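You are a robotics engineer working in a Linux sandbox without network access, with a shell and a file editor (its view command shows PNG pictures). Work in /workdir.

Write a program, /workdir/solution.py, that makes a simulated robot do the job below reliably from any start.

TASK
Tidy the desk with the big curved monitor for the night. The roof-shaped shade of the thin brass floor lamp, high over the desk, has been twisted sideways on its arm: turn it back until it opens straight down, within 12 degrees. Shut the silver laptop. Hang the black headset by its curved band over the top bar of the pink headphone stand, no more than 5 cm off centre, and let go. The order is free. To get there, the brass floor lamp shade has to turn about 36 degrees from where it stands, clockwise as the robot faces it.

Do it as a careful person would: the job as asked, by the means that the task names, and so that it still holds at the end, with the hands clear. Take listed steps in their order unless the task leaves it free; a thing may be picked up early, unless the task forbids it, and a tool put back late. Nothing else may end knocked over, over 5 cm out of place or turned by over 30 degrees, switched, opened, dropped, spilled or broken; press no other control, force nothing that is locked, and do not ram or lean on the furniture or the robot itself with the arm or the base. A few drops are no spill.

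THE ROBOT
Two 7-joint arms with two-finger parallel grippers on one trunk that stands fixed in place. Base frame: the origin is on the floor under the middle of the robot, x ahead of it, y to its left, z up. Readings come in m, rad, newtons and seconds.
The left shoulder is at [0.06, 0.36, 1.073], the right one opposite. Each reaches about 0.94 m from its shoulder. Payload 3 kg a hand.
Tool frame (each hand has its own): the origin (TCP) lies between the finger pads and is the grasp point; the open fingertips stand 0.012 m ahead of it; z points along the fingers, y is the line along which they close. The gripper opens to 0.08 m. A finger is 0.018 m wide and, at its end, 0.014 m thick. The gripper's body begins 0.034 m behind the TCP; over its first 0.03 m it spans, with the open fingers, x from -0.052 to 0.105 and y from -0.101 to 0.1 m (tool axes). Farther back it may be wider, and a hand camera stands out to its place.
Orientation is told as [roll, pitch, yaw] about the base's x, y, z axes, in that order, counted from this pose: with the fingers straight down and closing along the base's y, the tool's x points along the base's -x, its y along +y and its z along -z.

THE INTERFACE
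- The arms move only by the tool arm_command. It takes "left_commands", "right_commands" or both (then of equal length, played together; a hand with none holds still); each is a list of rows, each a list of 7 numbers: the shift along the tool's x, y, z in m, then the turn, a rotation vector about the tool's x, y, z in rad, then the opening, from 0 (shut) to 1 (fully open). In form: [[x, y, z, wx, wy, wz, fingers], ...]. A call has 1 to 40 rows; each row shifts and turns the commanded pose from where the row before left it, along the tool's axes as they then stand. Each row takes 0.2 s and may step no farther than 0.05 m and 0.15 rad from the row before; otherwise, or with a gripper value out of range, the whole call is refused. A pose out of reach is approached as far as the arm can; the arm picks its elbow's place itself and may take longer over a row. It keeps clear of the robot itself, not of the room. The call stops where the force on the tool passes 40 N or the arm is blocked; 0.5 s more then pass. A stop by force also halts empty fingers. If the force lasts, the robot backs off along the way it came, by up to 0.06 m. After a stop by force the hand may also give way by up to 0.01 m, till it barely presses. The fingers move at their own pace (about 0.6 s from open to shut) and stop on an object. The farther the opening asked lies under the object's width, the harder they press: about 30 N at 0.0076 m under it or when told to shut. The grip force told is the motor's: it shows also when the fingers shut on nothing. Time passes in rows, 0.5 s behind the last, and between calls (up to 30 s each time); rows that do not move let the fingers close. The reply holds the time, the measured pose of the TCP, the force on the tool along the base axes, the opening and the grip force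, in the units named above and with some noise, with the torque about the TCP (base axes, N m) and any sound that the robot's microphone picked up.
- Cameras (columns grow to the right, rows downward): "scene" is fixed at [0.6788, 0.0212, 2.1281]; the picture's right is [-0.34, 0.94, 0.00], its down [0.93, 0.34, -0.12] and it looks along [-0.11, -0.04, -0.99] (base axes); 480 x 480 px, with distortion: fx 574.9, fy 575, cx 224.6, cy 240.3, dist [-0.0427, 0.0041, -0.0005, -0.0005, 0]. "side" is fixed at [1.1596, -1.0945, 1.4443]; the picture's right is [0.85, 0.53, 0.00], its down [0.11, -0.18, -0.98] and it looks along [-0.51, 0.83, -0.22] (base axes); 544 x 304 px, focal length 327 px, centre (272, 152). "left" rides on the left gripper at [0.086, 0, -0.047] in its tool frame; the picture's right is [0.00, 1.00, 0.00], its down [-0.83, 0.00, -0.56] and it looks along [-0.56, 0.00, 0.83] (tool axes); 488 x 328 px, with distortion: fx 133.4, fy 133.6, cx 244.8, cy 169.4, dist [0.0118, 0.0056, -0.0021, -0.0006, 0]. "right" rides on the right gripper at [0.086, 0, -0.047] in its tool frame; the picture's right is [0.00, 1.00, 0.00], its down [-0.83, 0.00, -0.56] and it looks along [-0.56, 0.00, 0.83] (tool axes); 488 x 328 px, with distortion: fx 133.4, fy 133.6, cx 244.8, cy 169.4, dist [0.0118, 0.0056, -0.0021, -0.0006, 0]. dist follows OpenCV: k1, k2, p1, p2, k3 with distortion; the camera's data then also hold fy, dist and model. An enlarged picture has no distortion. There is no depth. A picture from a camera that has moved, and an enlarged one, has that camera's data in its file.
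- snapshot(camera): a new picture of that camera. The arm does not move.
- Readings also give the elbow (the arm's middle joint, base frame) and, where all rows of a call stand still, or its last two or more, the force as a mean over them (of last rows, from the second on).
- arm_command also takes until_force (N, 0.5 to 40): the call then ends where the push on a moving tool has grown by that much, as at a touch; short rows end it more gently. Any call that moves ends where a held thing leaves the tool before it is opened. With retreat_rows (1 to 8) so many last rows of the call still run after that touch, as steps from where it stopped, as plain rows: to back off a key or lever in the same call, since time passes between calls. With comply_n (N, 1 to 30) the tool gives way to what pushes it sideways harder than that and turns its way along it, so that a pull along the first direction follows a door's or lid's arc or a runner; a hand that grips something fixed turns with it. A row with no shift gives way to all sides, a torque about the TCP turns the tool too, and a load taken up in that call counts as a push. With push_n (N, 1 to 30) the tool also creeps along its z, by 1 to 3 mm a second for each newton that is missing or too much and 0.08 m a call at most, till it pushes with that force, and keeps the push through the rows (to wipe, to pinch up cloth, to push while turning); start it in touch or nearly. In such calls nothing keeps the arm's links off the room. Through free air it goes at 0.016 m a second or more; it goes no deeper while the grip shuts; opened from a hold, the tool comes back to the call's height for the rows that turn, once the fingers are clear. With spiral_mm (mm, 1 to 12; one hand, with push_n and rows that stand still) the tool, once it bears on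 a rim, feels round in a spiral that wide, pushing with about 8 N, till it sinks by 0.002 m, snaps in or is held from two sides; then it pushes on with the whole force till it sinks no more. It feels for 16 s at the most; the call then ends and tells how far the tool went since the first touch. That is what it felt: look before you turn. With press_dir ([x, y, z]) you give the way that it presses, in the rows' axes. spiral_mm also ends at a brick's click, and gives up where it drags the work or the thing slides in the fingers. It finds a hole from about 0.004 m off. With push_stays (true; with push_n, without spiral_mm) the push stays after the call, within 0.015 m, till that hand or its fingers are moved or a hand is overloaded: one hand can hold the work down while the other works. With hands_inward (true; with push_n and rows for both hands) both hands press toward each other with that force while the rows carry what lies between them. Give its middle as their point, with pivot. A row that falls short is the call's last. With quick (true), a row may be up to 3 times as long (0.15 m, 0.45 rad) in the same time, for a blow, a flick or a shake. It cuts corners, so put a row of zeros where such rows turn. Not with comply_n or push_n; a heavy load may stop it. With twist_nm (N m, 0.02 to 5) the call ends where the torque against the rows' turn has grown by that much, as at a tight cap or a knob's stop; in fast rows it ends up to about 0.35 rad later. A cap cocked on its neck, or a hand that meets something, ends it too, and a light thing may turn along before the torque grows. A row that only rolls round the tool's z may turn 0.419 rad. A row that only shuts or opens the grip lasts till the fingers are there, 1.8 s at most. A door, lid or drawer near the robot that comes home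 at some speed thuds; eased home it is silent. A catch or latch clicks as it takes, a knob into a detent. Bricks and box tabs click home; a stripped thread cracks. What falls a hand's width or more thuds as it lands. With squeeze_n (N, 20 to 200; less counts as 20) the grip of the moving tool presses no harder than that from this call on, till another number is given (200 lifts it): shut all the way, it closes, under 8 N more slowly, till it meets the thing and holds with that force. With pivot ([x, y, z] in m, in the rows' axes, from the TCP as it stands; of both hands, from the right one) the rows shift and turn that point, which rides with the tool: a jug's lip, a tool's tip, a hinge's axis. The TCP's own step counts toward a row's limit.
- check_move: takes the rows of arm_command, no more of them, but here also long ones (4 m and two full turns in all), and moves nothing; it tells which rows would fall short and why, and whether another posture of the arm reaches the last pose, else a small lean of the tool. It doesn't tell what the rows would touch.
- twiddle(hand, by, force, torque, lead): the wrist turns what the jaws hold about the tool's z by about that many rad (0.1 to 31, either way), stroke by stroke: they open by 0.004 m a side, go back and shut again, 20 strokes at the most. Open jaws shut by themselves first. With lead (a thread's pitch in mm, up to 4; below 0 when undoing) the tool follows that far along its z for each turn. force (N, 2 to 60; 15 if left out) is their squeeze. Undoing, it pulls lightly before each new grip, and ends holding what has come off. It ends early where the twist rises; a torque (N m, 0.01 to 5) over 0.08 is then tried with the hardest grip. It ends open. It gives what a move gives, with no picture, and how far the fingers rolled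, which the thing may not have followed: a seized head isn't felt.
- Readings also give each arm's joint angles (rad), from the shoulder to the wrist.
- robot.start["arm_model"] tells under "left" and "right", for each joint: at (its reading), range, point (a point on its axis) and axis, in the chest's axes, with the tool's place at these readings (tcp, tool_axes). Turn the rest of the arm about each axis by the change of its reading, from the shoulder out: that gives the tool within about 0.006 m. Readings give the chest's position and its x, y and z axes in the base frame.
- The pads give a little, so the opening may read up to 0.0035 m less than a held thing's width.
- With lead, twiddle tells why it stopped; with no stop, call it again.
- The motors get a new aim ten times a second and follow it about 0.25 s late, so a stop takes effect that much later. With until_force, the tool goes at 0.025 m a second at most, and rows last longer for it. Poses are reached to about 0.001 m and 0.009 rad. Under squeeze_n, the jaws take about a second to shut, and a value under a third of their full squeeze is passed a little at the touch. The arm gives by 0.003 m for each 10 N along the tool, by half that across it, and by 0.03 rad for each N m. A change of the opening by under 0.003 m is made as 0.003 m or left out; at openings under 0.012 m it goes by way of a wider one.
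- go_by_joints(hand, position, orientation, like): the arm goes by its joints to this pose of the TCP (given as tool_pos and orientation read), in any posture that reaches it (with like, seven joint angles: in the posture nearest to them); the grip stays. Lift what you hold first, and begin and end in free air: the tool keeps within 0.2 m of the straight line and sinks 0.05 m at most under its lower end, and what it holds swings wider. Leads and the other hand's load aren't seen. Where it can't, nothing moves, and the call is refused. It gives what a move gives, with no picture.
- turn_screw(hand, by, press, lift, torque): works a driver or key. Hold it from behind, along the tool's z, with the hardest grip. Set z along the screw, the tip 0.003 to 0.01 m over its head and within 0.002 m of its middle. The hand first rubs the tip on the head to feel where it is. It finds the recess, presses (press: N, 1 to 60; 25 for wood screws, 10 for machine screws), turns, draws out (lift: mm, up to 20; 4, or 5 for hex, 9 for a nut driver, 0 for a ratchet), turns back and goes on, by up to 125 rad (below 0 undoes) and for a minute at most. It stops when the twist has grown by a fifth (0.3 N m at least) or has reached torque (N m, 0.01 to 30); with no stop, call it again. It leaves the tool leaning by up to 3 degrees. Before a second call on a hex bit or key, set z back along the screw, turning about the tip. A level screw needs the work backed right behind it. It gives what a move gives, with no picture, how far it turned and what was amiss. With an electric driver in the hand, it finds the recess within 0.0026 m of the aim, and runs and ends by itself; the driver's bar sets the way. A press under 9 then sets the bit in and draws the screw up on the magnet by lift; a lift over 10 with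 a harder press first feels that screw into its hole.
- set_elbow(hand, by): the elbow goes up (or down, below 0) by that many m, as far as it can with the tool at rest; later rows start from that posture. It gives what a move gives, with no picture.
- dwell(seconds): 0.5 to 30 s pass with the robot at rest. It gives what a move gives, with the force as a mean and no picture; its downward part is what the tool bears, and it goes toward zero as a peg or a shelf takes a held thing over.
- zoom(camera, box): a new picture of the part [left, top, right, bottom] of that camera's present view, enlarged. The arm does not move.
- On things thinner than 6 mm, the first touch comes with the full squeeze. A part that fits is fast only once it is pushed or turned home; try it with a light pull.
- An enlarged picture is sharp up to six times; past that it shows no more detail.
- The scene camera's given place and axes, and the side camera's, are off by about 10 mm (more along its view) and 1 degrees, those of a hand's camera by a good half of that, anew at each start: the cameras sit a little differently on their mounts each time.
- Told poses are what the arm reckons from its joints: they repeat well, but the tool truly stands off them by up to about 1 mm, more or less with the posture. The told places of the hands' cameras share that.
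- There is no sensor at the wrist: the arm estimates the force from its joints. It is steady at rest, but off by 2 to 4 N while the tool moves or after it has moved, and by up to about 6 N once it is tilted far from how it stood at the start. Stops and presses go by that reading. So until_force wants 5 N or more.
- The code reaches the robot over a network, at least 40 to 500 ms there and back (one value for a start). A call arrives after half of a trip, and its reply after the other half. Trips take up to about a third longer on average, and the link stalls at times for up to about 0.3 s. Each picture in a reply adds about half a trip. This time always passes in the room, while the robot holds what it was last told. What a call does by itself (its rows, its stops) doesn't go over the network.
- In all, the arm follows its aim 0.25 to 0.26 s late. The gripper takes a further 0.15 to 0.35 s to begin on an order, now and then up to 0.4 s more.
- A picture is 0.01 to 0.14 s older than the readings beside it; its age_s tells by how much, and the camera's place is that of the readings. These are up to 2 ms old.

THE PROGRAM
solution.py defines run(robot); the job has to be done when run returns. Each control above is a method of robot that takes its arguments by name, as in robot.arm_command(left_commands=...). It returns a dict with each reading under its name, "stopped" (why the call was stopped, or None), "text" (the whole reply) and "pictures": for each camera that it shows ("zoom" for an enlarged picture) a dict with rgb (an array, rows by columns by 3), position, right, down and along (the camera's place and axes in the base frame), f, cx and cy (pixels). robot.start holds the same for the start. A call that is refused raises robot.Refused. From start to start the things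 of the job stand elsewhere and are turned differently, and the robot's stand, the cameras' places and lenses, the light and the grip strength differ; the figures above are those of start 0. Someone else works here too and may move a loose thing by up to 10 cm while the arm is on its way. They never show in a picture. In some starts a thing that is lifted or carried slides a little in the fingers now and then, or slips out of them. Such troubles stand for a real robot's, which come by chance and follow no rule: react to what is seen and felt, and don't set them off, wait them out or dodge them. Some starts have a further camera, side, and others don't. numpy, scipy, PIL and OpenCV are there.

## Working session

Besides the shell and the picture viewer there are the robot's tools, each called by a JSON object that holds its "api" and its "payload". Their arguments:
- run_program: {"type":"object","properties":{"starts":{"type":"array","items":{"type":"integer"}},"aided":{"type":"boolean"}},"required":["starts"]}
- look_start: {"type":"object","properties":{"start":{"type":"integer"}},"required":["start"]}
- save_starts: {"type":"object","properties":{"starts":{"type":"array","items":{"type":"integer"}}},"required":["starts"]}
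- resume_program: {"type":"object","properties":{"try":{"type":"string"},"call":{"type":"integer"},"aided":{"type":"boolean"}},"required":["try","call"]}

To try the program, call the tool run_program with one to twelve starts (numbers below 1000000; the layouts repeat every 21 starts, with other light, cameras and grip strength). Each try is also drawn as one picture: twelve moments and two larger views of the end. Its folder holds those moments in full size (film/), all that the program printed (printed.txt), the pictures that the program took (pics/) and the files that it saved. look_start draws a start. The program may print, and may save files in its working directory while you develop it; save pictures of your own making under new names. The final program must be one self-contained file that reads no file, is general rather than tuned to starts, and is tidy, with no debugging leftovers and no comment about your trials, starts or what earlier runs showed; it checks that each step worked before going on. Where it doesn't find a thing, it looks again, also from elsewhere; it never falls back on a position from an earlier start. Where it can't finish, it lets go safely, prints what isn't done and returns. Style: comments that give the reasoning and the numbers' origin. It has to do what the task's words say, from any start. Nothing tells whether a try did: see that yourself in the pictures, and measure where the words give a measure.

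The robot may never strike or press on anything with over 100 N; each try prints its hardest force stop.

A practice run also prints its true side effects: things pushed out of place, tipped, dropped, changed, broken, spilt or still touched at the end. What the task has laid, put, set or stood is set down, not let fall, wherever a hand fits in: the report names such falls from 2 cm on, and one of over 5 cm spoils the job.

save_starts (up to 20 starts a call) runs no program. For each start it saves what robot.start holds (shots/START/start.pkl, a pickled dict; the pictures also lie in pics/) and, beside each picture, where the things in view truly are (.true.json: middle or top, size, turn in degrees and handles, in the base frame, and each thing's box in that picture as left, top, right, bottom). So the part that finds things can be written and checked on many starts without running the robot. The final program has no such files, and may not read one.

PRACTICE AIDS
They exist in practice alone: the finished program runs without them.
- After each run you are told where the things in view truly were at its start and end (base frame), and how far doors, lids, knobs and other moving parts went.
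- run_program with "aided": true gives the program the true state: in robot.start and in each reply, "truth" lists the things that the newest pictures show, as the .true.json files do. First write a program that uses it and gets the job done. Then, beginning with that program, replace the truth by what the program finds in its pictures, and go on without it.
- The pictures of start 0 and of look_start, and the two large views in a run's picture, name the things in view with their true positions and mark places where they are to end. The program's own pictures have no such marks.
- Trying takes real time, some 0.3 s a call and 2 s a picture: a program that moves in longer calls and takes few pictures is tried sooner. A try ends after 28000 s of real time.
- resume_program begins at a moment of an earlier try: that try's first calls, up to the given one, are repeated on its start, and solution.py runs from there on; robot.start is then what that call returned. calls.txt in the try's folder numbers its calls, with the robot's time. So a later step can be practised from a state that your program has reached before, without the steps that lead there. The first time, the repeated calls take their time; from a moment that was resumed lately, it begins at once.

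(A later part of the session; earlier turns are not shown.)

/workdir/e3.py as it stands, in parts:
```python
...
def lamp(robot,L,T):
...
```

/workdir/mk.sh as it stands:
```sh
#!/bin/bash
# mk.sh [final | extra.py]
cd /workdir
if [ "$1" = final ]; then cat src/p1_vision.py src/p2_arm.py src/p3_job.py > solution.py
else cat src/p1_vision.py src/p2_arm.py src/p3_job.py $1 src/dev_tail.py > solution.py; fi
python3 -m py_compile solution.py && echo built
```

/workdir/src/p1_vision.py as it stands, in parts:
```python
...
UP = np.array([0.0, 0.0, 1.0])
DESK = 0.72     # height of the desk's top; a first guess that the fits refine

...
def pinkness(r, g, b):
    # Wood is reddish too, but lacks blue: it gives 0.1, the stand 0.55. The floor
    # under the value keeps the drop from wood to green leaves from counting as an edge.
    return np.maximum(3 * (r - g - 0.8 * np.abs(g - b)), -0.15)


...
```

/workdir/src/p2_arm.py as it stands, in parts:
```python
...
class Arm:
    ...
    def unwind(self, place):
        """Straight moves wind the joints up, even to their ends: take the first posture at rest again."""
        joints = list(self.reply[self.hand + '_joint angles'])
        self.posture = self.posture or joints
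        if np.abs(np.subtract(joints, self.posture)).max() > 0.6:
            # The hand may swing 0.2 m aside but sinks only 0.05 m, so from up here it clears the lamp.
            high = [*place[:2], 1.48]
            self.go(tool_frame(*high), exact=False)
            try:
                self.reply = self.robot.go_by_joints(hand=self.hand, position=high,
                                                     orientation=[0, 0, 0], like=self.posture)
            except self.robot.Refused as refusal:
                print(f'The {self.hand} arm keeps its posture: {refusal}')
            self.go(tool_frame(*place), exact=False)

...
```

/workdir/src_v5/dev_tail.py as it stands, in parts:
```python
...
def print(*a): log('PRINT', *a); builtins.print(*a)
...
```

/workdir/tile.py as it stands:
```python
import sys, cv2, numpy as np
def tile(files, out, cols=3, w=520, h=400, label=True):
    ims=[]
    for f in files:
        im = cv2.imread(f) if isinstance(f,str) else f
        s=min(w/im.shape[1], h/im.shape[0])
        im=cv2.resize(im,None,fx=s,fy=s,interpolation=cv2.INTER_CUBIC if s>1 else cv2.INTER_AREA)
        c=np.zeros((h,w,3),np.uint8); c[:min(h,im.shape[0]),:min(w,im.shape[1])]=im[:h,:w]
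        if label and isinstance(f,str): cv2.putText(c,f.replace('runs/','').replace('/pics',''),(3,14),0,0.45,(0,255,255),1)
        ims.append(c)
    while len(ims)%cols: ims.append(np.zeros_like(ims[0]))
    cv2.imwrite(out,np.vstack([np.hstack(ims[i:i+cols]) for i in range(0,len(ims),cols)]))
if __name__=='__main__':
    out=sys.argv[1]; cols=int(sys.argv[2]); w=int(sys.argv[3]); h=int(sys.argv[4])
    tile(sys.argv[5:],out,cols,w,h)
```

```bash
cd /workdir && python3 - <<'EOF'
def sub(f,a,b):
    s=open(f).read(); assert s.count(a)==1,(f,a,s.count(a)); open(f,'w').write(s.replace(a,b))
sub('src/p1_vision.py',"DESK = 0.72     # height of the desk's top; a first guess that the fits refine","DESK = 0.72     # height of the desk's top over the floor")
sub('src/p1_vision.py',"""    # Wood is reddish too, but lacks blue: it gives 0.1, the stand 0.55. The floor
    # under the value keeps the drop from wood to green leaves from counting as an edge.
""","""    # Wood is reddish too, but lacks blue: it gives 0.1, the stand 0.55. Green leaves would
    # give -2, so the value is cut off, lest the drop from wood to leaves count as an edge.
""")
sub('src/p2_arm.py',"""            # The hand may swing 0.2 m aside but sinks only 0.05 m, so from up here it clears the lamp.
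""","""            # The hand may swing 0.2 m aside but sinks 0.05 m at most, so from the
            # height at which it starts it clears the lamp.
""")
EOF
./mk.sh final && cp -r src src_v6 && md5sum solution.py && wc -l solution.py && awk 'length>110' solution.py; grep -nE "open\(|pickle|truth|log\(|import " solution.py; grep -niE "#.*(trial|start [0-9]|earlier|run [0-9]|tried|debug)" solution.py; python3 -m pyflakes solution.py 2>&1 | head; diff <(cat src_v5/p1_vision.py src_v5/p2_arm.py src_v5/p3_job.py) solution.py
```

```text
built
99110f5db7a00f6bd1ec8b91302df65c  solution.py
1207 solution.py
10:import itertools
11:from collections import namedtuple
13:import cv2
14:import numpy as np
15:from scipy.ndimage import map_coordinates
16:from scipy.spatial.transform import Rotation
253:        return thing.colour(*np.log(self.rgb + 8).transpose(2, 0, 1))   # the 8 tames grain in the dark
python3.13: No module named pyflakes
20c20
< DESK = 0.72     # height of the desk's top; a first guess that the fits refine
---
> DESK = 0.72     # height of the desk's top over the floor
179c179,181
<     return 3 * (r - g - 0.8 * np.abs(g - b))    # wood is reddish too, but lacks blue
---
>     # Wood is reddish too, but lacks blue: it gives 0.1, the stand 0.55. Green leaves would
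>     # give -2, so the value is cut off, lest the drop from wood to leaves count as an edge.
>     return np.maximum(3 * (r - g - 0.8 * np.abs(g - b)), -0.15)
350,352c352,357
<         """A long reach pulls in from afar but may end on a shadow, so each guess also gets a short one."""
<         fits = [self.fit(thing, guess, views, grains * thing.grain)
<                 for guess in guesses for grains in (2, 0.7)]
---
>         """The best fit from any of the guesses.
> 
>         At the desk's distance the two cameras' told places may disagree by 0.03 m, hence
>         the long reach. That one may end on a shadow, so each guess also gets shorter ones.
>         """
>         fits = [self.fit(thing, guess, views, reach) for guess in guesses for reach in (0.032, 0.016, 0.006)]
480a486,489
>             # The hand may swing 0.2 m aside but sinks 0.05 m at most, so from the
>             # height at which it starts it clears the lamp.
>             high = [*place[:2], 1.48]
>             self.go(tool_frame(*high), exact=False)
482c491
<                 self.reply = self.robot.go_by_joints(hand=self.hand, position=list(place),
---
>                 self.reply = self.robot.go_by_joints(hand=self.hand, position=high,
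485a495
>             self.go(tool_frame(*place), exact=False)
538,539c548,550
< # Support from which a fit is worth a closer look, counts as the thing, and ends a search.
< LIKELY, FOUND, CERTAIN = 0.3, 0.5, 0.75
---
> # Support from which a fit is worth a closer look, counts as the thing, and ends a search. From
> # close by, a half hidden thing still shows half its outline; clutter matches about a third.
> LIKELY, FOUND, CERTAIN = 0.3, 0.45, 0.75
607c618
<         """Go to a viewpoint (degrees), leaning back as far as it takes to clear the lamp."""
---
>         """Go to a viewpoint (degrees), leaning back as far as it takes to have room there."""
610c621,622
<             if not self.near_lamp(tool):
---
>             # The monitor and the lamp's pole stand farther back than the shade's front end.
>             if not self.near_lamp(tool) and tool[X, 3] < self.overhead[:, X].min() + 0.02:
612c624
<         raise NotSeen('the lamp is in the way of a closer look')
---
>         raise NotSeen('there is no room for a closer look')
1055a1068
>             in_place = np.linalg.norm(self.stand[:3] - before[:3]) < 0.005
1056a1070,1071
>             in_place = False
>         if not in_place:    # whoever moved it may have turned it too
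1067c1082,1083
<         self.arm.move(self.at_stand(*self.HUNG - 0.006 * UP), step=0.002, until_force=6)
---
>         if not self.arm.move(self.at_stand(*self.HUNG - 0.006 * UP), step=0.002, until_force=6):
>             raise Trouble('the bar was not felt under the band')
1155,1156c1171,1172
<             # At 5 mm a second it comes home without a thud; the touch ends the move.
<             arm.move(on_cover(0, -0.012), step=0.001, until_force=18)
---
>             # At 3.5 mm a second it meets its hard stop gently; that touch ends the move.
>             arm.move(on_cover(0, -0.01), step=0.0007, until_force=18)
```

{"api": "run_program", "payload": {"starts": [1029,1030,1031,1032,1033,1035,1036,1037,1038,1039,1040,1041]}}

```text
start 1029: the program ran to its end; ended at 223 s after 121 calls; force stops 0; side effects: none; picture: runs/042_start1029/film.png
truly, at the start (base frame, m): brass floor lamp shade middle [0.711, 0.067, 1.32], turned to -36.0 degrees (shut -40.0, open 40.0); silver laptop lid middle [0.785, -0.242, 0.844], turned to 104.1 degrees (shut 0.0, open 130.0); headset middle [0.417, 0.048, 0.813], turned -9.0 degrees; headphone stand middle [0.528, 0.22, 0.812], turned -90.0 degrees
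truly, at the end (base frame, m): brass floor lamp shade middle [0.71, 0.06, 1.322], turned to 0.3 degrees (shut -40.0, open 40.0); silver laptop lid middle [0.66, -0.175, 0.739], turned to -0.0 degrees (shut 0.0, open 130.0); headset middle [0.538, 0.22, 0.828], turned 90.0 degrees; headphone stand middle [0.528, 0.22, 0.812], turned -90.0 degrees
truly, parts that move: brass floor lamp shade turns from -40 (shut) to 40 (open) degrees: -36 at the start, -36 to 0.3 on the way, 0.3 at the end; silver laptop lid turns from 0 (shut) to 130 (open) degrees: 104.1 at the start, -0 to 104.2 on the way, -0 at the end; brass floor lamp switch turns from -12 (shut) to 12 (open) degrees: -12 at the start, -12 to -12 on the way, -12 at the end; silver laptop power button slides from 0 (shut) to 2 (open) mm: -0 at the start, -0 to -0 on the way, -0 at the end; mist diffuser lid turns from 0 (shut) to 100 (open) degrees: -0 at the start, -0 to -0 on the way, -0 at the end; mist diffuser mist button slides from 0 (shut) to 2 (open) mm: -0 at the start, -0 to -0 on the way, -0 at the end
Done.

start 1030: the program ran to its end; ended at 196 s after 119 calls; force stops 0; side effects: none; picture: runs/042_start1030/film.png
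truly, at the start (base frame, m): brass floor lamp shade middle [0.661, 0.017, 1.32], turned to -36.0 degrees (shut -40.0, open 40.0); silver laptop lid middle [0.735, -0.292, 0.844], turned to 104.1 degrees (shut 0.0, open 130.0); headset middle [0.407, 0.027, 0.813], turned 90.0 degrees; headphone stand middle [0.478, 0.17, 0.812], turned -90.0 degrees
truly, at the end (base frame, m): brass floor lamp shade middle [0.66, 0.009, 1.322], turned to -0.5 degrees (shut -40.0, open 40.0); silver laptop lid middle [0.61, -0.225, 0.739], turned to -0.0 degrees (shut 0.0, open 130.0); headset middle [0.488, 0.171, 0.828], turned 91.0 degrees; headphone stand middle [0.478, 0.17, 0.812], turned -90.0 degrees
truly, parts that move: brass floor lamp shade turns from -40 (shut) to 40 (open) degrees: -36 at the start, -36 to -0.5 on the way, -0.5 at the end; silver laptop lid turns from 0 (shut) to 130 (open) degrees: 104.1 at the start, -0 to 104.1 on the way, -0 at the end; brass floor lamp switch turns from -12 (shut) to 12 (open) degrees: -12 at the start, -12 to -12 on the way, -12 at the end; silver laptop power button slides from 0 (shut) to 2 (open) mm: -0 at the start, -0 to -0 on the way, -0 at the end; mist diffuser lid turns from 0 (shut) to 100 (open) degrees: -0 at the start, -0 to -0 on the way, -0 at the end; mist diffuser mist button slides from 0 (shut) to 2 (open) mm: -0 at the start, -0 to -0 on the way, -0 at the end
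Done.

start 1031: the program ran to its end; ended at 239 s after 121 calls; force stops 0; side effects: none; picture: runs/042_start1031/film.png
truly, at the start (base frame, m): brass floor lamp shade middle [0.661, 0.017, 1.32], turned to -36.0 degrees (shut -40.0, open 40.0); silver laptop lid middle [0.735, -0.292, 0.844], turned to 104.1 degrees (shut 0.0, open 130.0); headset middle [0.37, -0.046, 0.813], turned 0.0 degrees; headphone stand middle [0.478, 0.17, 0.812], turned -90.0 degrees
truly, at the end (base frame, m): brass floor lamp shade middle [0.66, 0.01, 1.322], turned to -0.4 degrees (shut -40.0, open 40.0); silver laptop lid middle [0.61, -0.225, 0.739], turned to -0.0 degrees (shut 0.0, open 130.0); headset middle [0.488, 0.171, 0.828], turned 91.0 degrees; headphone stand middle [0.478, 0.17, 0.812], turned -90.0 degrees
truly, parts that move: brass floor lamp shade turns from -40 (shut) to 40 (open) degrees: -36 at the start, -36 to -0.4 on the way, -0.4 at the end; silver laptop lid turns from 0 (shut) to 130 (open) degrees: 104.1 at the start, -0 to 104.2 on the way, -0 at the end; silver laptop power button slides from 0 (shut) to 2 (open) mm: -0 at the start, -0 to -0 on the way, -0 at the end; brass floor lamp switch turns from -12 (shut) to 12 (open) degrees: -12 at the start, -12 to -12 on the way, -12 at the end; mist diffuser lid turns from 0 (shut) to 100 (open) degrees: -0 at the start, -0 to -0 on the way, -0 at the end; mist diffuser mist button slides from 0 (shut) to 2 (open) mm: -0 at the start, -0 to -0 on the way, -0 at the end
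Done.

start 1032: the program ran to its end; ended at 261 s after 121 calls; force stops 1, the hardest at 42 N; side effects: none; picture: runs/042_start1032/film.png
truly, at the start (base frame, m): brass floor lamp shade middle [0.611, -0.033, 1.32], turned to -36.0 degrees (shut -40.0, open 40.0); silver laptop lid middle [0.686, -0.342, 0.844], turned to 104.1 degrees (shut 0.0, open 130.0); headset middle [0.317, -0.054, 0.813], turned 175.0 degrees; headphone stand middle [0.428, 0.12, 0.812], turned -90.0 degrees
truly, at the end (base frame, m): brass floor lamp shade middle [0.61, -0.04, 1.322], turned to -0.2 degrees (shut -40.0, open 40.0); silver laptop lid middle [0.56, -0.275, 0.739], turned to -0.0 degrees (shut 0.0, open 130.0); headset middle [0.438, 0.12, 0.828], turned -90.0 degrees; headphone stand middle [0.428, 0.12, 0.812], turned -90.0 degrees
truly, parts that move: brass floor lamp shade turns from -40 (shut) to 40 (open) degrees: -36 at the start, -36.2 to -0.2 on the way, -0.2 at the end; silver laptop lid turns from 0 (shut) to 130 (open) degrees: 104.1 at the start, -0 to 104.4 on the way, -0 at the end; brass floor lamp switch turns from -12 (shut) to 12 (open) degrees: -12 at the start, -12 to -12 on the way, -12 at the end; silver laptop power button slides from 0 (shut) to 2 (open) mm: -0 at the start, -0 to -0 on the way, -0 at the end; mist diffuser lid turns from 0 (shut) to 100 (open) degrees: -0 at the start, -0 to -0 on the way, -0 at the end; mist diffuser mist button slides from 0 (shut) to 2 (open) mm: -0 at the start, -0 to -0 on the way, -0 at the end
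Done.

start 1033: the program ran to its end; ended at 212 s after 122 calls; force stops 0; side effects: none; picture: runs/042_start1033/film.png
truly, at the start (base frame, m): brass floor lamp shade middle [0.711, -0.033, 1.32], turned to -36.0 degrees (shut -40.0, open 40.0); silver laptop lid middle [0.786, -0.342, 0.844], turned to 104.1 degrees (shut 0.0, open 130.0); headset middle [0.45, -0.015, 0.813], turned -86.0 degrees; headphone stand middle [0.528, 0.12, 0.812], turned -90.0 degrees
truly, at the end (base frame, m): brass floor lamp shade middle [0.709, -0.041, 1.322], turned to -0.4 degrees (shut -40.0, open 40.0); silver laptop lid middle [0.66, -0.275, 0.739], turned to -0.0 degrees (shut 0.0, open 130.0); headset middle [0.538, 0.12, 0.828], turned -90.0 degrees; headphone stand middle [0.528, 0.12, 0.812], turned -90.0 degrees
truly, parts that move: brass floor lamp shade turns from -40 (shut) to 40 (open) degrees: -36 at the start, -36.7 to -0.4 on the way, -0.4 at the end; silver laptop lid turns from 0 (shut) to 130 (open) degrees: 104.1 at the start, -0 to 104.2 on the way, -0 at the end; brass floor lamp switch turns from -12 (shut) to 12 (open) degrees: -12 at the start, -12 to -12 on the way, -12 at the end; silver laptop power button slides from 0 (shut) to 2 (open) mm: -0 at the start, -0 to -0 on the way, -0 at the end; mist diffuser lid turns from 0 (shut) to 100 (open) degrees: -0 at the start, -0 to -0 on the way, -0 at the end; mist diffuser mist button slides from 0 (shut) to 2 (open) mm: -0 at the start, -0 to -0 on the way, -0 at the end
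Done.

start 1035: the program ran to its end; ended at 211 s after 120 calls; force stops 0; side effects: none; picture: runs/042_start1035/film.png
truly, at the start (base frame, m): brass floor lamp shade middle [0.661, 0.017, 1.32], turned to -36.0 degrees (shut -40.0, open 40.0); silver laptop lid middle [0.736, -0.292, 0.844], turned to 104.1 degrees (shut 0.0, open 130.0); headset middle [0.395, 0.048, 0.813], turned 89.0 degrees; headphone stand middle [0.478, 0.17, 0.812], turned -90.0 degrees
truly, at the end (base frame, m): brass floor lamp shade middle [0.66, 0.008, 1.322], turned to -0.4 degrees (shut -40.0, open 40.0); silver laptop lid middle [0.61, -0.225, 0.739], turned to -0.0 degrees (shut 0.0, open 130.0); headset middle [0.488, 0.171, 0.828], turned 89.0 degrees; headphone stand middle [0.478, 0.17, 0.812], turned -90.0 degrees
truly, parts that move: brass floor lamp shade turns from -40 (shut) to 40 (open) degrees: -36 at the start, -36.5 to -0.4 on the way, -0.4 at the end; silver laptop lid turns from 0 (shut) to 130 (open) degrees: 104.1 at the start, -0 to 104.1 on the way, -0 at the end; brass floor lamp switch turns from -12 (shut) to 12 (open) degrees: -12 at the start, -12 to -12 on the way, -12 at the end; silver laptop power button slides from 0 (shut) to 2 (open) mm: -0 at the start, -0 to -0 on the way, -0 at the end; mist diffuser lid turns from 0 (shut) to 100 (open) degrees: -0 at the start, -0 to -0 on the way, -0 at the end; mist diffuser mist button slides from 0 (shut) to 2 (open) mm: -0 at the start, -0 to -0 on the way, -0 at the end
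Done.

start 1036: the program ran to its end; ended at 233 s after 123 calls; force stops 0; side effects: none; picture: runs/042_start1036/film.png
truly, at the start (base frame, m): brass floor lamp shade middle [0.61, -0.083, 1.32], turned to -36.0 degrees (shut -40.0, open 40.0); silver laptop lid middle [0.685, -0.392, 0.844], turned to 104.1 degrees (shut 0.0, open 130.0); headset middle [0.355, -0.051, 0.813], turned 84.0 degrees; headphone stand middle [0.428, 0.07, 0.812], turned -90.0 degrees
truly, at the end (base frame, m): brass floor lamp shade middle [0.61, -0.09, 1.322], turned to -0.6 degrees (shut -40.0, open 40.0); silver laptop lid middle [0.56, -0.325, 0.739], turned to -0.0 degrees (shut 0.0, open 130.0); headset middle [0.438, 0.07, 0.828], turned 90.0 degrees; headphone stand middle [0.428, 0.07, 0.812], turned -90.0 degrees
truly, parts that move: brass floor lamp shade turns from -40 (shut) to 40 (open) degrees: -36 at the start, -36 to -0.6 on the way, -0.6 at the end; silver laptop lid turns from 0 (shut) to 130 (open) degrees: 104.1 at the start, -0 to 104.2 on the way, -0 at the end; brass floor lamp switch turns from -12 (shut) to 12 (open) degrees: -12 at the start, -12 to -12 on the way, -12 at the end; silver laptop power button slides from 0 (shut) to 2 (open) mm: -0 at the start, -0 to -0 on the way, -0 at the end; mist diffuser lid turns from 0 (shut) to 100 (open) degrees: -0 at the start, -0 to -0 on the way, -0 at the end; mist diffuser mist button slides from 0 (shut) to 2 (open) mm: -0 at the start, -0 to -0 on the way, -0 at the end
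Done.

start 1037: the program ran to its end; ended at 225 s after 124 calls; force stops 0; side effects: none; picture: runs/042_start1037/film.png
truly, at the start (base frame, m): brass floor lamp shade middle [0.66, -0.083, 1.32], turned to -36.0 degrees (shut -40.0, open 40.0); silver laptop lid middle [0.735, -0.392, 0.844], turned to 104.1 degrees (shut 0.0, open 130.0); headset middle [0.359, -0.178, 0.813], turned 178.0 degrees; headphone stand middle [0.478, 0.07, 0.812], turned -90.0 degrees
truly, at the end (base frame, m): brass floor lamp shade middle [0.66, -0.091, 1.322], turned to -0.0 degrees (shut -40.0, open 40.0); silver laptop lid middle [0.61, -0.325, 0.739], turned to -0.0 degrees (shut 0.0, open 130.0); headset middle [0.488, 0.07, 0.828], turned -90.0 degrees; headphone stand middle [0.478, 0.07, 0.812], turned -90.0 degrees
truly, parts that move: brass floor lamp shade turns from -40 (shut) to 40 (open) degrees: -36 at the start, -36 to -0 on the way, -0 at the end; silver laptop lid turns from 0 (shut) to 130 (open) degrees: 104.1 at the start, -0 to 104.4 on the way, -0 at the end; silver laptop power button slides from 0 (shut) to 2 (open) mm: -0 at the start, -0 to -0 on the way, -0 at the end; brass floor lamp switch turns from -12 (shut) to 12 (open) degrees: -12 at the start, -12 to -12 on the way, -12 at the end; mist diffuser lid turns from 0 (shut) to 100 (open) degrees: -0 at the start, -0 to -0 on the way, -0 at the end; mist diffuser mist button slides from 0 (shut) to 2 (open) mm: -0 at the start, -0 to -0 on the way, -0 at the end
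Done.

start 1038: the program ran to its end; ended at 217 s after 123 calls; force stops 0; side effects: none; picture: runs/042_start1038/film.png
truly, at the start (base frame, m): brass floor lamp shade middle [0.661, -0.033, 1.32], turned to -36.0 degrees (shut -40.0, open 40.0); silver laptop lid middle [0.735, -0.342, 0.844], turned to 104.1 degrees (shut 0.0, open 130.0); headset middle [0.415, -0.001, 0.813], turned 93.0 degrees; headphone stand middle [0.478, 0.12, 0.812], turned -90.0 degrees
truly, at the end (base frame, m): brass floor lamp shade middle [0.66, -0.042, 1.322], turned to -0.2 degrees (shut -40.0, open 40.0); silver laptop lid middle [0.61, -0.275, 0.739], turned to -0.0 degrees (shut 0.0, open 130.0); headset middle [0.488, 0.119, 0.828], turned 89.0 degrees; headphone stand middle [0.478, 0.12, 0.812], turned -90.0 degrees
truly, parts that move: brass floor lamp shade turns from -40 (shut) to 40 (open) degrees: -36 at the start, -36.9 to -0.2 on the way, -0.2 at the end; silver laptop lid turns from 0 (shut) to 130 (open) degrees: 104.1 at the start, -0 to 104.2 on the way, -0 at the end; brass floor lamp switch turns from -12 (shut) to 12 (open) degrees: -12 at the start, -12 to -12 on the way, -12 at the end; silver laptop power button slides from 0 (shut) to 2 (open) mm: -0 at the start, -0 to -0 on the way, -0 at the end; mist diffuser lid turns from 0 (shut) to 100 (open) degrees: -0 at the start, -0 to -0 on the way, -0 at the end; mist diffuser mist button slides from 0 (shut) to 2 (open) mm: -0 at the start, -0 to -0 on the way, -0 at the end
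Done.

start 1039: the program ran to its end; ended at 219 s after 124 calls; force stops 0; side effects: none; picture: runs/042_start1039/film.png
truly, at the start (base frame, m): brass floor lamp shade middle [0.611, -0.033, 1.32], turned to -36.0 degrees (shut -40.0, open 40.0); silver laptop lid middle [0.686, -0.342, 0.844], turned to 104.1 degrees (shut 0.0, open 130.0); headset middle [0.312, -0.056, 0.813], turned -5.0 degrees; headphone stand middle [0.428, 0.12, 0.812], turned -90.0 degrees
truly, at the end (base frame, m): brass floor lamp shade middle [0.609, -0.041, 1.322], turned to -0.3 degrees (shut -40.0, open 40.0); silver laptop lid middle [0.561, -0.276, 0.739], turned to -0.0 degrees (shut 0.0, open 130.0); headset middle [0.438, 0.12, 0.828], turned 89.0 degrees; headphone stand middle [0.428, 0.12, 0.812], turned -90.0 degrees
truly, parts that move: brass floor lamp shade turns from -40 (shut) to 40 (open) degrees: -36 at the start, -36.2 to -0.3 on the way, -0.3 at the end; silver laptop lid turns from 0 (shut) to 130 (open) degrees: 104.1 at the start, -0 to 104.3 on the way, -0 at the end; brass floor lamp switch turns from -12 (shut) to 12 (open) degrees: -12 at the start, -12 to -12 on the way, -12 at the end; silver laptop power button slides from 0 (shut) to 2 (open) mm: -0 at the start, -0 to -0 on the way, -0 at the end; mist diffuser lid turns from 0 (shut) to 100 (open) degrees: -0 at the start, -0 to -0 on the way, -0 at the end; mist diffuser mist button slides from 0 (shut) to 2 (open) mm: -0 at the start, -0 to -0 on the way, -0 at the end
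Done.

start 1040: the program ran to its end; ended at 215 s after 124 calls; force stops 0; side effects: none; picture: runs/042_start1040/film.png
truly, at the start (base frame, m): brass floor lamp shade middle [0.661, 0.017, 1.32], turned to -36.0 degrees (shut -40.0, open 40.0); silver laptop lid middle [0.736, -0.292, 0.844], turned to 104.1 degrees (shut 0.0, open 130.0); headset middle [0.389, 0.052, 0.813], turned 97.0 degrees; headphone stand middle [0.478, 0.17, 0.812], turned -90.0 degrees
truly, at the end (base frame, m): brass floor lamp shade middle [0.66, 0.009, 1.322], turned to -0.4 degrees (shut -40.0, open 40.0); silver laptop lid middle [0.61, -0.225, 0.739], turned to -0.0 degrees (shut 0.0, open 130.0); headset middle [0.488, 0.171, 0.828], turned 90.0 degrees; headphone stand middle [0.478, 0.17, 0.812], turned -90.0 degrees
truly, parts that move: brass floor lamp shade turns from -40 (shut) to 40 (open) degrees: -36 at the start, -36.1 to -0.4 on the way, -0.4 at the end; silver laptop lid turns from 0 (shut) to 130 (open) degrees: 104.1 at the start, -0 to 104.1 on the way, -0 at the end; brass floor lamp switch turns from -12 (shut) to 12 (open) degrees: -12 at the start, -12 to -12 on the way, -12 at the end; silver laptop power button slides from 0 (shut) to 2 (open) mm: -0 at the start, -0 to -0 on the way, -0 at the end; mist diffuser lid turns from 0 (shut) to 100 (open) degrees: -0 at the start, -0 to -0 on the way, -0 at the end; mist diffuser mist button slides from 0 (shut) to 2 (open) mm: -0 at the start, -0 to -0 on the way, -0 at the end
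Done.

start 1041: the program ran to its end; ended at 243 s after 121 calls; force stops 0; side effects: none; picture: runs/042_start1041/film.png
truly, at the start (base frame, m): brass floor lamp shade middle [0.611, -0.033, 1.32], turned to -36.0 degrees (shut -40.0, open 40.0); silver laptop lid middle [0.685, -0.342, 0.844], turned to 104.1 degrees (shut 0.0, open 130.0); headset middle [0.313, -0.146, 0.813], turned -1.0 degrees; headphone stand middle [0.428, 0.12, 0.812], turned -90.0 degrees
truly, at the end (base frame, m): brass floor lamp shade middle [0.61, -0.041, 1.322], turned to -0.2 degrees (shut -40.0, open 40.0); silver laptop lid middle [0.56, -0.275, 0.739], turned to -0.0 degrees (shut 0.0, open 130.0); headset middle [0.438, 0.121, 0.828], turned 90.0 degrees; headphone stand middle [0.428, 0.12, 0.812], turned -90.0 degrees
truly, parts that move: brass floor lamp shade turns from -40 (shut) to 40 (open) degrees: -36 at the start, -36.3 to -0.2 on the way, -0.2 at the end; silver laptop lid turns from 0 (shut) to 130 (open) degrees: 104.1 at the start, -0 to 104.2 on the way, -0 at the end; silver laptop power button slides from 0 (shut) to 2 (open) mm: -0 at the start, -0 to -0 on the way, -0 at the end; brass floor lamp switch turns from -12 (shut) to 12 (open) degrees: -12 at the start, -12 to -12 on the way, -12 at the end; mist diffuser lid turns from 0 (shut) to 100 (open) degrees: -0 at the start, -0 to -0 on the way, -0 at the end; mist diffuser mist button slides from 0 (shut) to 2 (open) mm: -0 at the start, -0 to -0 on the way, -0 at the end
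Done.
```

```bash
cd /workdir && for s in 1032 1039; do awk '{printf "%s:%s(%.1f) ", $1,substr($4,1,3),$2-p; p=$2}' runs/042_start$s/calls.txt | cut -d' ' -f66-92; done; python3 - <<'EOF'
import cv2,glob
from tile import tile
ims=[]
for d in sorted(glob.glob('runs/042_*')):
    im=cv2.imread(sorted(glob.glob(d+'/film/*.png'))[-1]); im=im[:,120:520].copy(); cv2.putText(im,d[-4:],(4,18),0,0.6,(0,255,255),2); ims.append(im)
tile(ims,'view/a.png',4,400,400)
EOF
```

```text
66:zoo(0.4) 67:arm(2.1) 68:zoo(0.4) 69:arm(3.1) 70:zoo(0.4) 71:arm(3.1) 72:arm(1.9) 73:arm(1.5) 74:arm(8.8) 75:arm(3.3) 76:arm(2.3) 77:arm(1.5) 78:arm(2.3) 79:arm(4.3) 80:arm(5.9) 81:arm(1.7) 82:arm(2.5) 83:zoo(0.4) 84:arm(2.7) 85:zoo(0.4) 86:arm(3.2) 87:arm(2.2) 88:arm(2.3) 89:zoo(0.4) 90:zoo(0.6) 91:arm(2.2) 92:arm(2.1)
66:zoo(0.1) 67:arm(1.6) 68:zoo(0.1) 69:arm(2.7) 70:zoo(0.1) 71:arm(2.6) 72:arm(1.2) 73:arm(1.2) 74:arm(8.6) 75:arm(2.9) 76:arm(2.1) 77:arm(1.1) 78:arm(2.0) 79:arm(4.0) 80:arm(6.6) 81:arm(1.2) 82:arm(1.9) 83:zoo(0.0) 84:arm(2.2) 85:zoo(0.1) 86:arm(2.8) 87:arm(1.4) 88:go_(2.4) 89:arm(1.4) 90:arm(1.7) 91:arm(1.8) 92:zoo(0.1)
```

View /workdir/view/a.png

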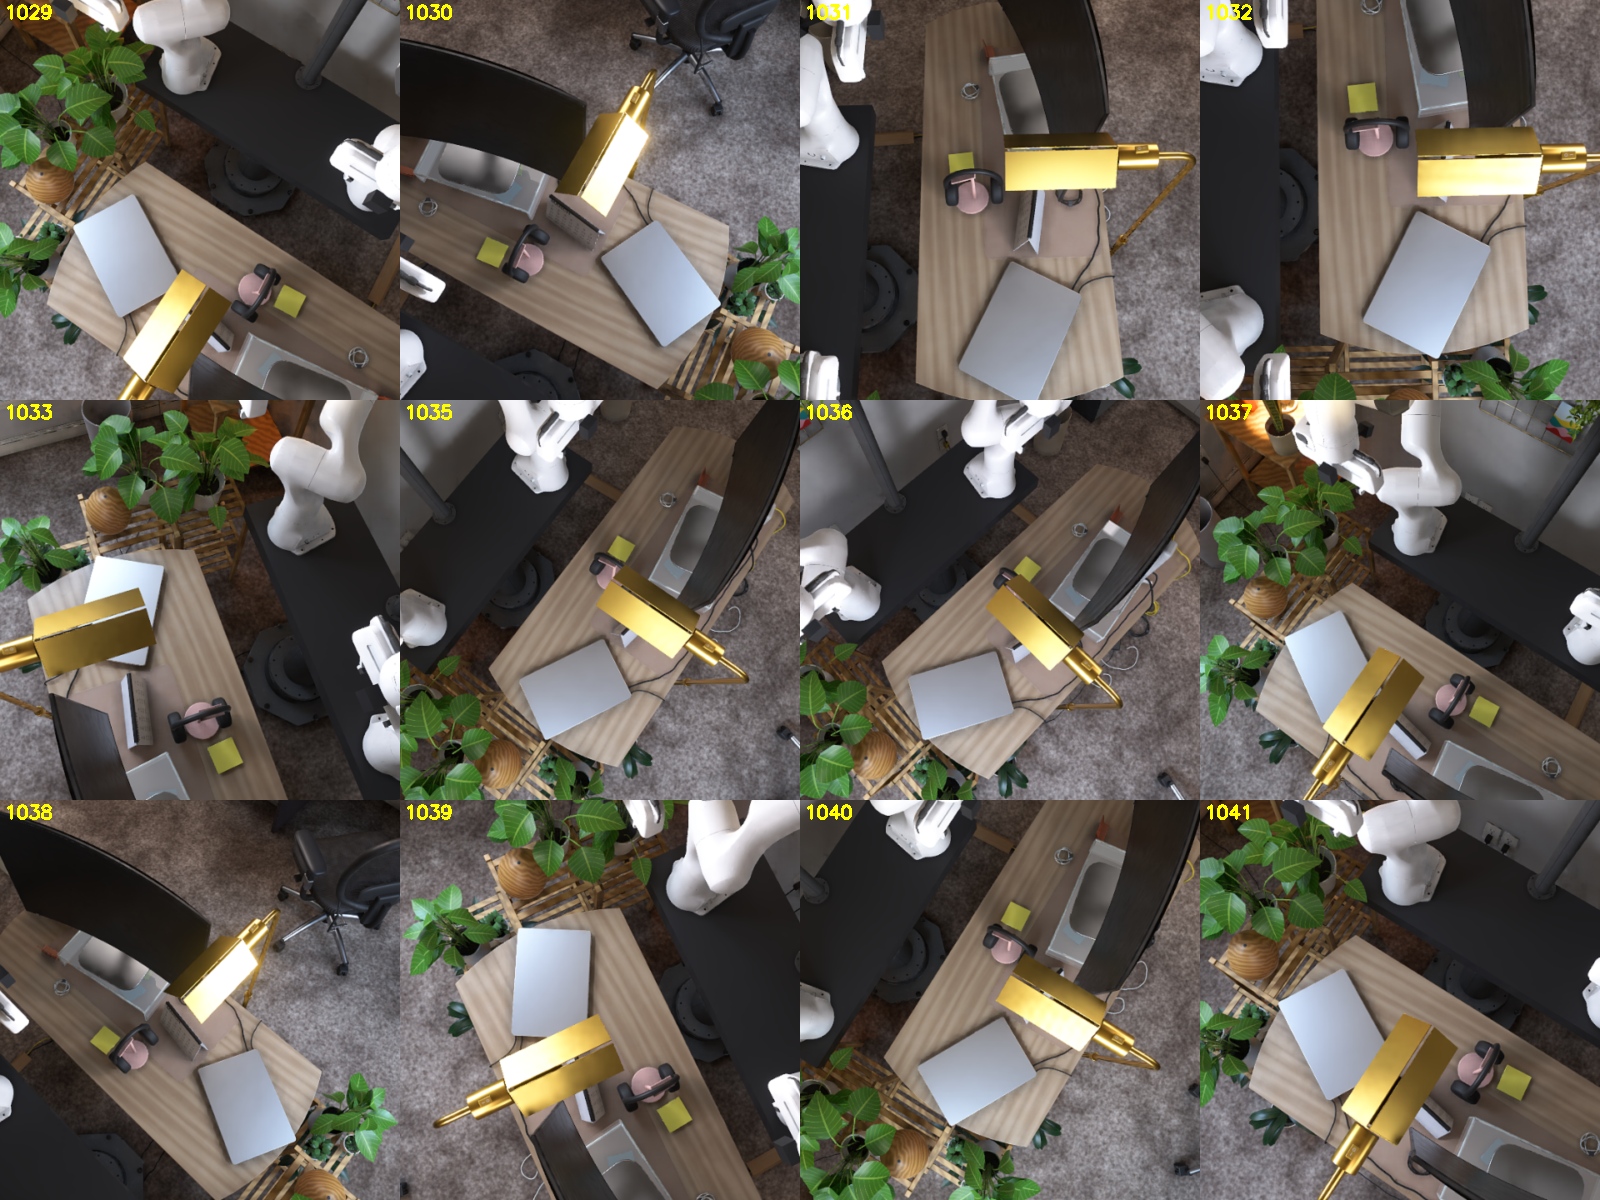

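```bash
cd /workdir && cat > solution.py <<'EOF'
def run(robot):
    print(robot.start['stopped'], robot.start['right_tool_pos'])
EOF
```

```text
(no output)
```

{"api": "resume_program", "payload": {"try": "042_start1032", "call": 80}}

```text
start 1032: the program ran to its end; ended at 181 s after 0 calls; force stops 1, the hardest at 42 N; side effects: silver laptop lid is still touched; picture: runs/043_start1032/film.png
truly, at the start (base frame, m): brass floor lamp shade middle [0.611, -0.033, 1.32], turned to -36.0 degrees (shut -40.0, open 40.0); silver laptop lid middle [0.686, -0.342, 0.844], turned to 104.1 degrees (shut 0.0, open 130.0); headset middle [0.317, -0.054, 0.813], turned 175.0 degrees; headphone stand middle [0.428, 0.12, 0.812], turned -90.0 degrees
truly, at the end (base frame, m): brass floor lamp shade middle [0.611, -0.033, 1.32], turned to -36.0 degrees (shut -40.0, open 40.0); silver laptop lid middle [0.56, -0.275, 0.739], turned to -0.0 degrees (shut 0.0, open 130.0); headset middle [0.438, 0.12, 0.828], turned -90.0 degrees; headphone stand middle [0.428, 0.12, 0.812], turned -90.0 degrees; silver laptop middle [0.56, -0.275, 0.726], turned -118.0 degrees; desk calendar middle [0.6, 0.04, 0.79], turned -100.0 degrees; mist diffuser lid middle [0.5, -0.625, 0.767], turned to -0.0 degrees (shut 0.0, open 100.0); mist diffuser middle [0.5, -0.625, 0.702], turned 120.0 degrees; coiled charging lead middle [0.725, 0.125, 0.728], turned -92.0 degrees
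truly, parts that move: brass floor lamp shade turns from -40 (shut) to 40 (open) degrees: -36 at the start, -36 to -36 on the way, -36 at the end; silver laptop lid turns from 0 (shut) to 130 (open) degrees: 104.1 at the start, -0 to 104.4 on the way, -0 at the end; brass floor lamp switch turns from -12 (shut) to 12 (open) degrees: -12 at the start, -12 to -12 on the way, -12 at the end; silver laptop power button slides from 0 (shut) to 2 (open) mm: -0 at the start, -0 to -0 on the way, -0 at the end; mist diffuser lid turns from 0 (shut) to 100 (open) degrees: -0 at the start, -0 to -0 on the way, -0 at the end
stopped in row 26 (right hand): the force on the tool passed its limit at 42 N (the readings are from after the stop); the commanded pose is now the measured one [0.4892, -0.2378, 0.7537]
```

```bash
cd /workdir && ./mk.sh final && md5sum solution.py
```

```text
built
99110f5db7a00f6bd1ec8b91302df65c  solution.py
```

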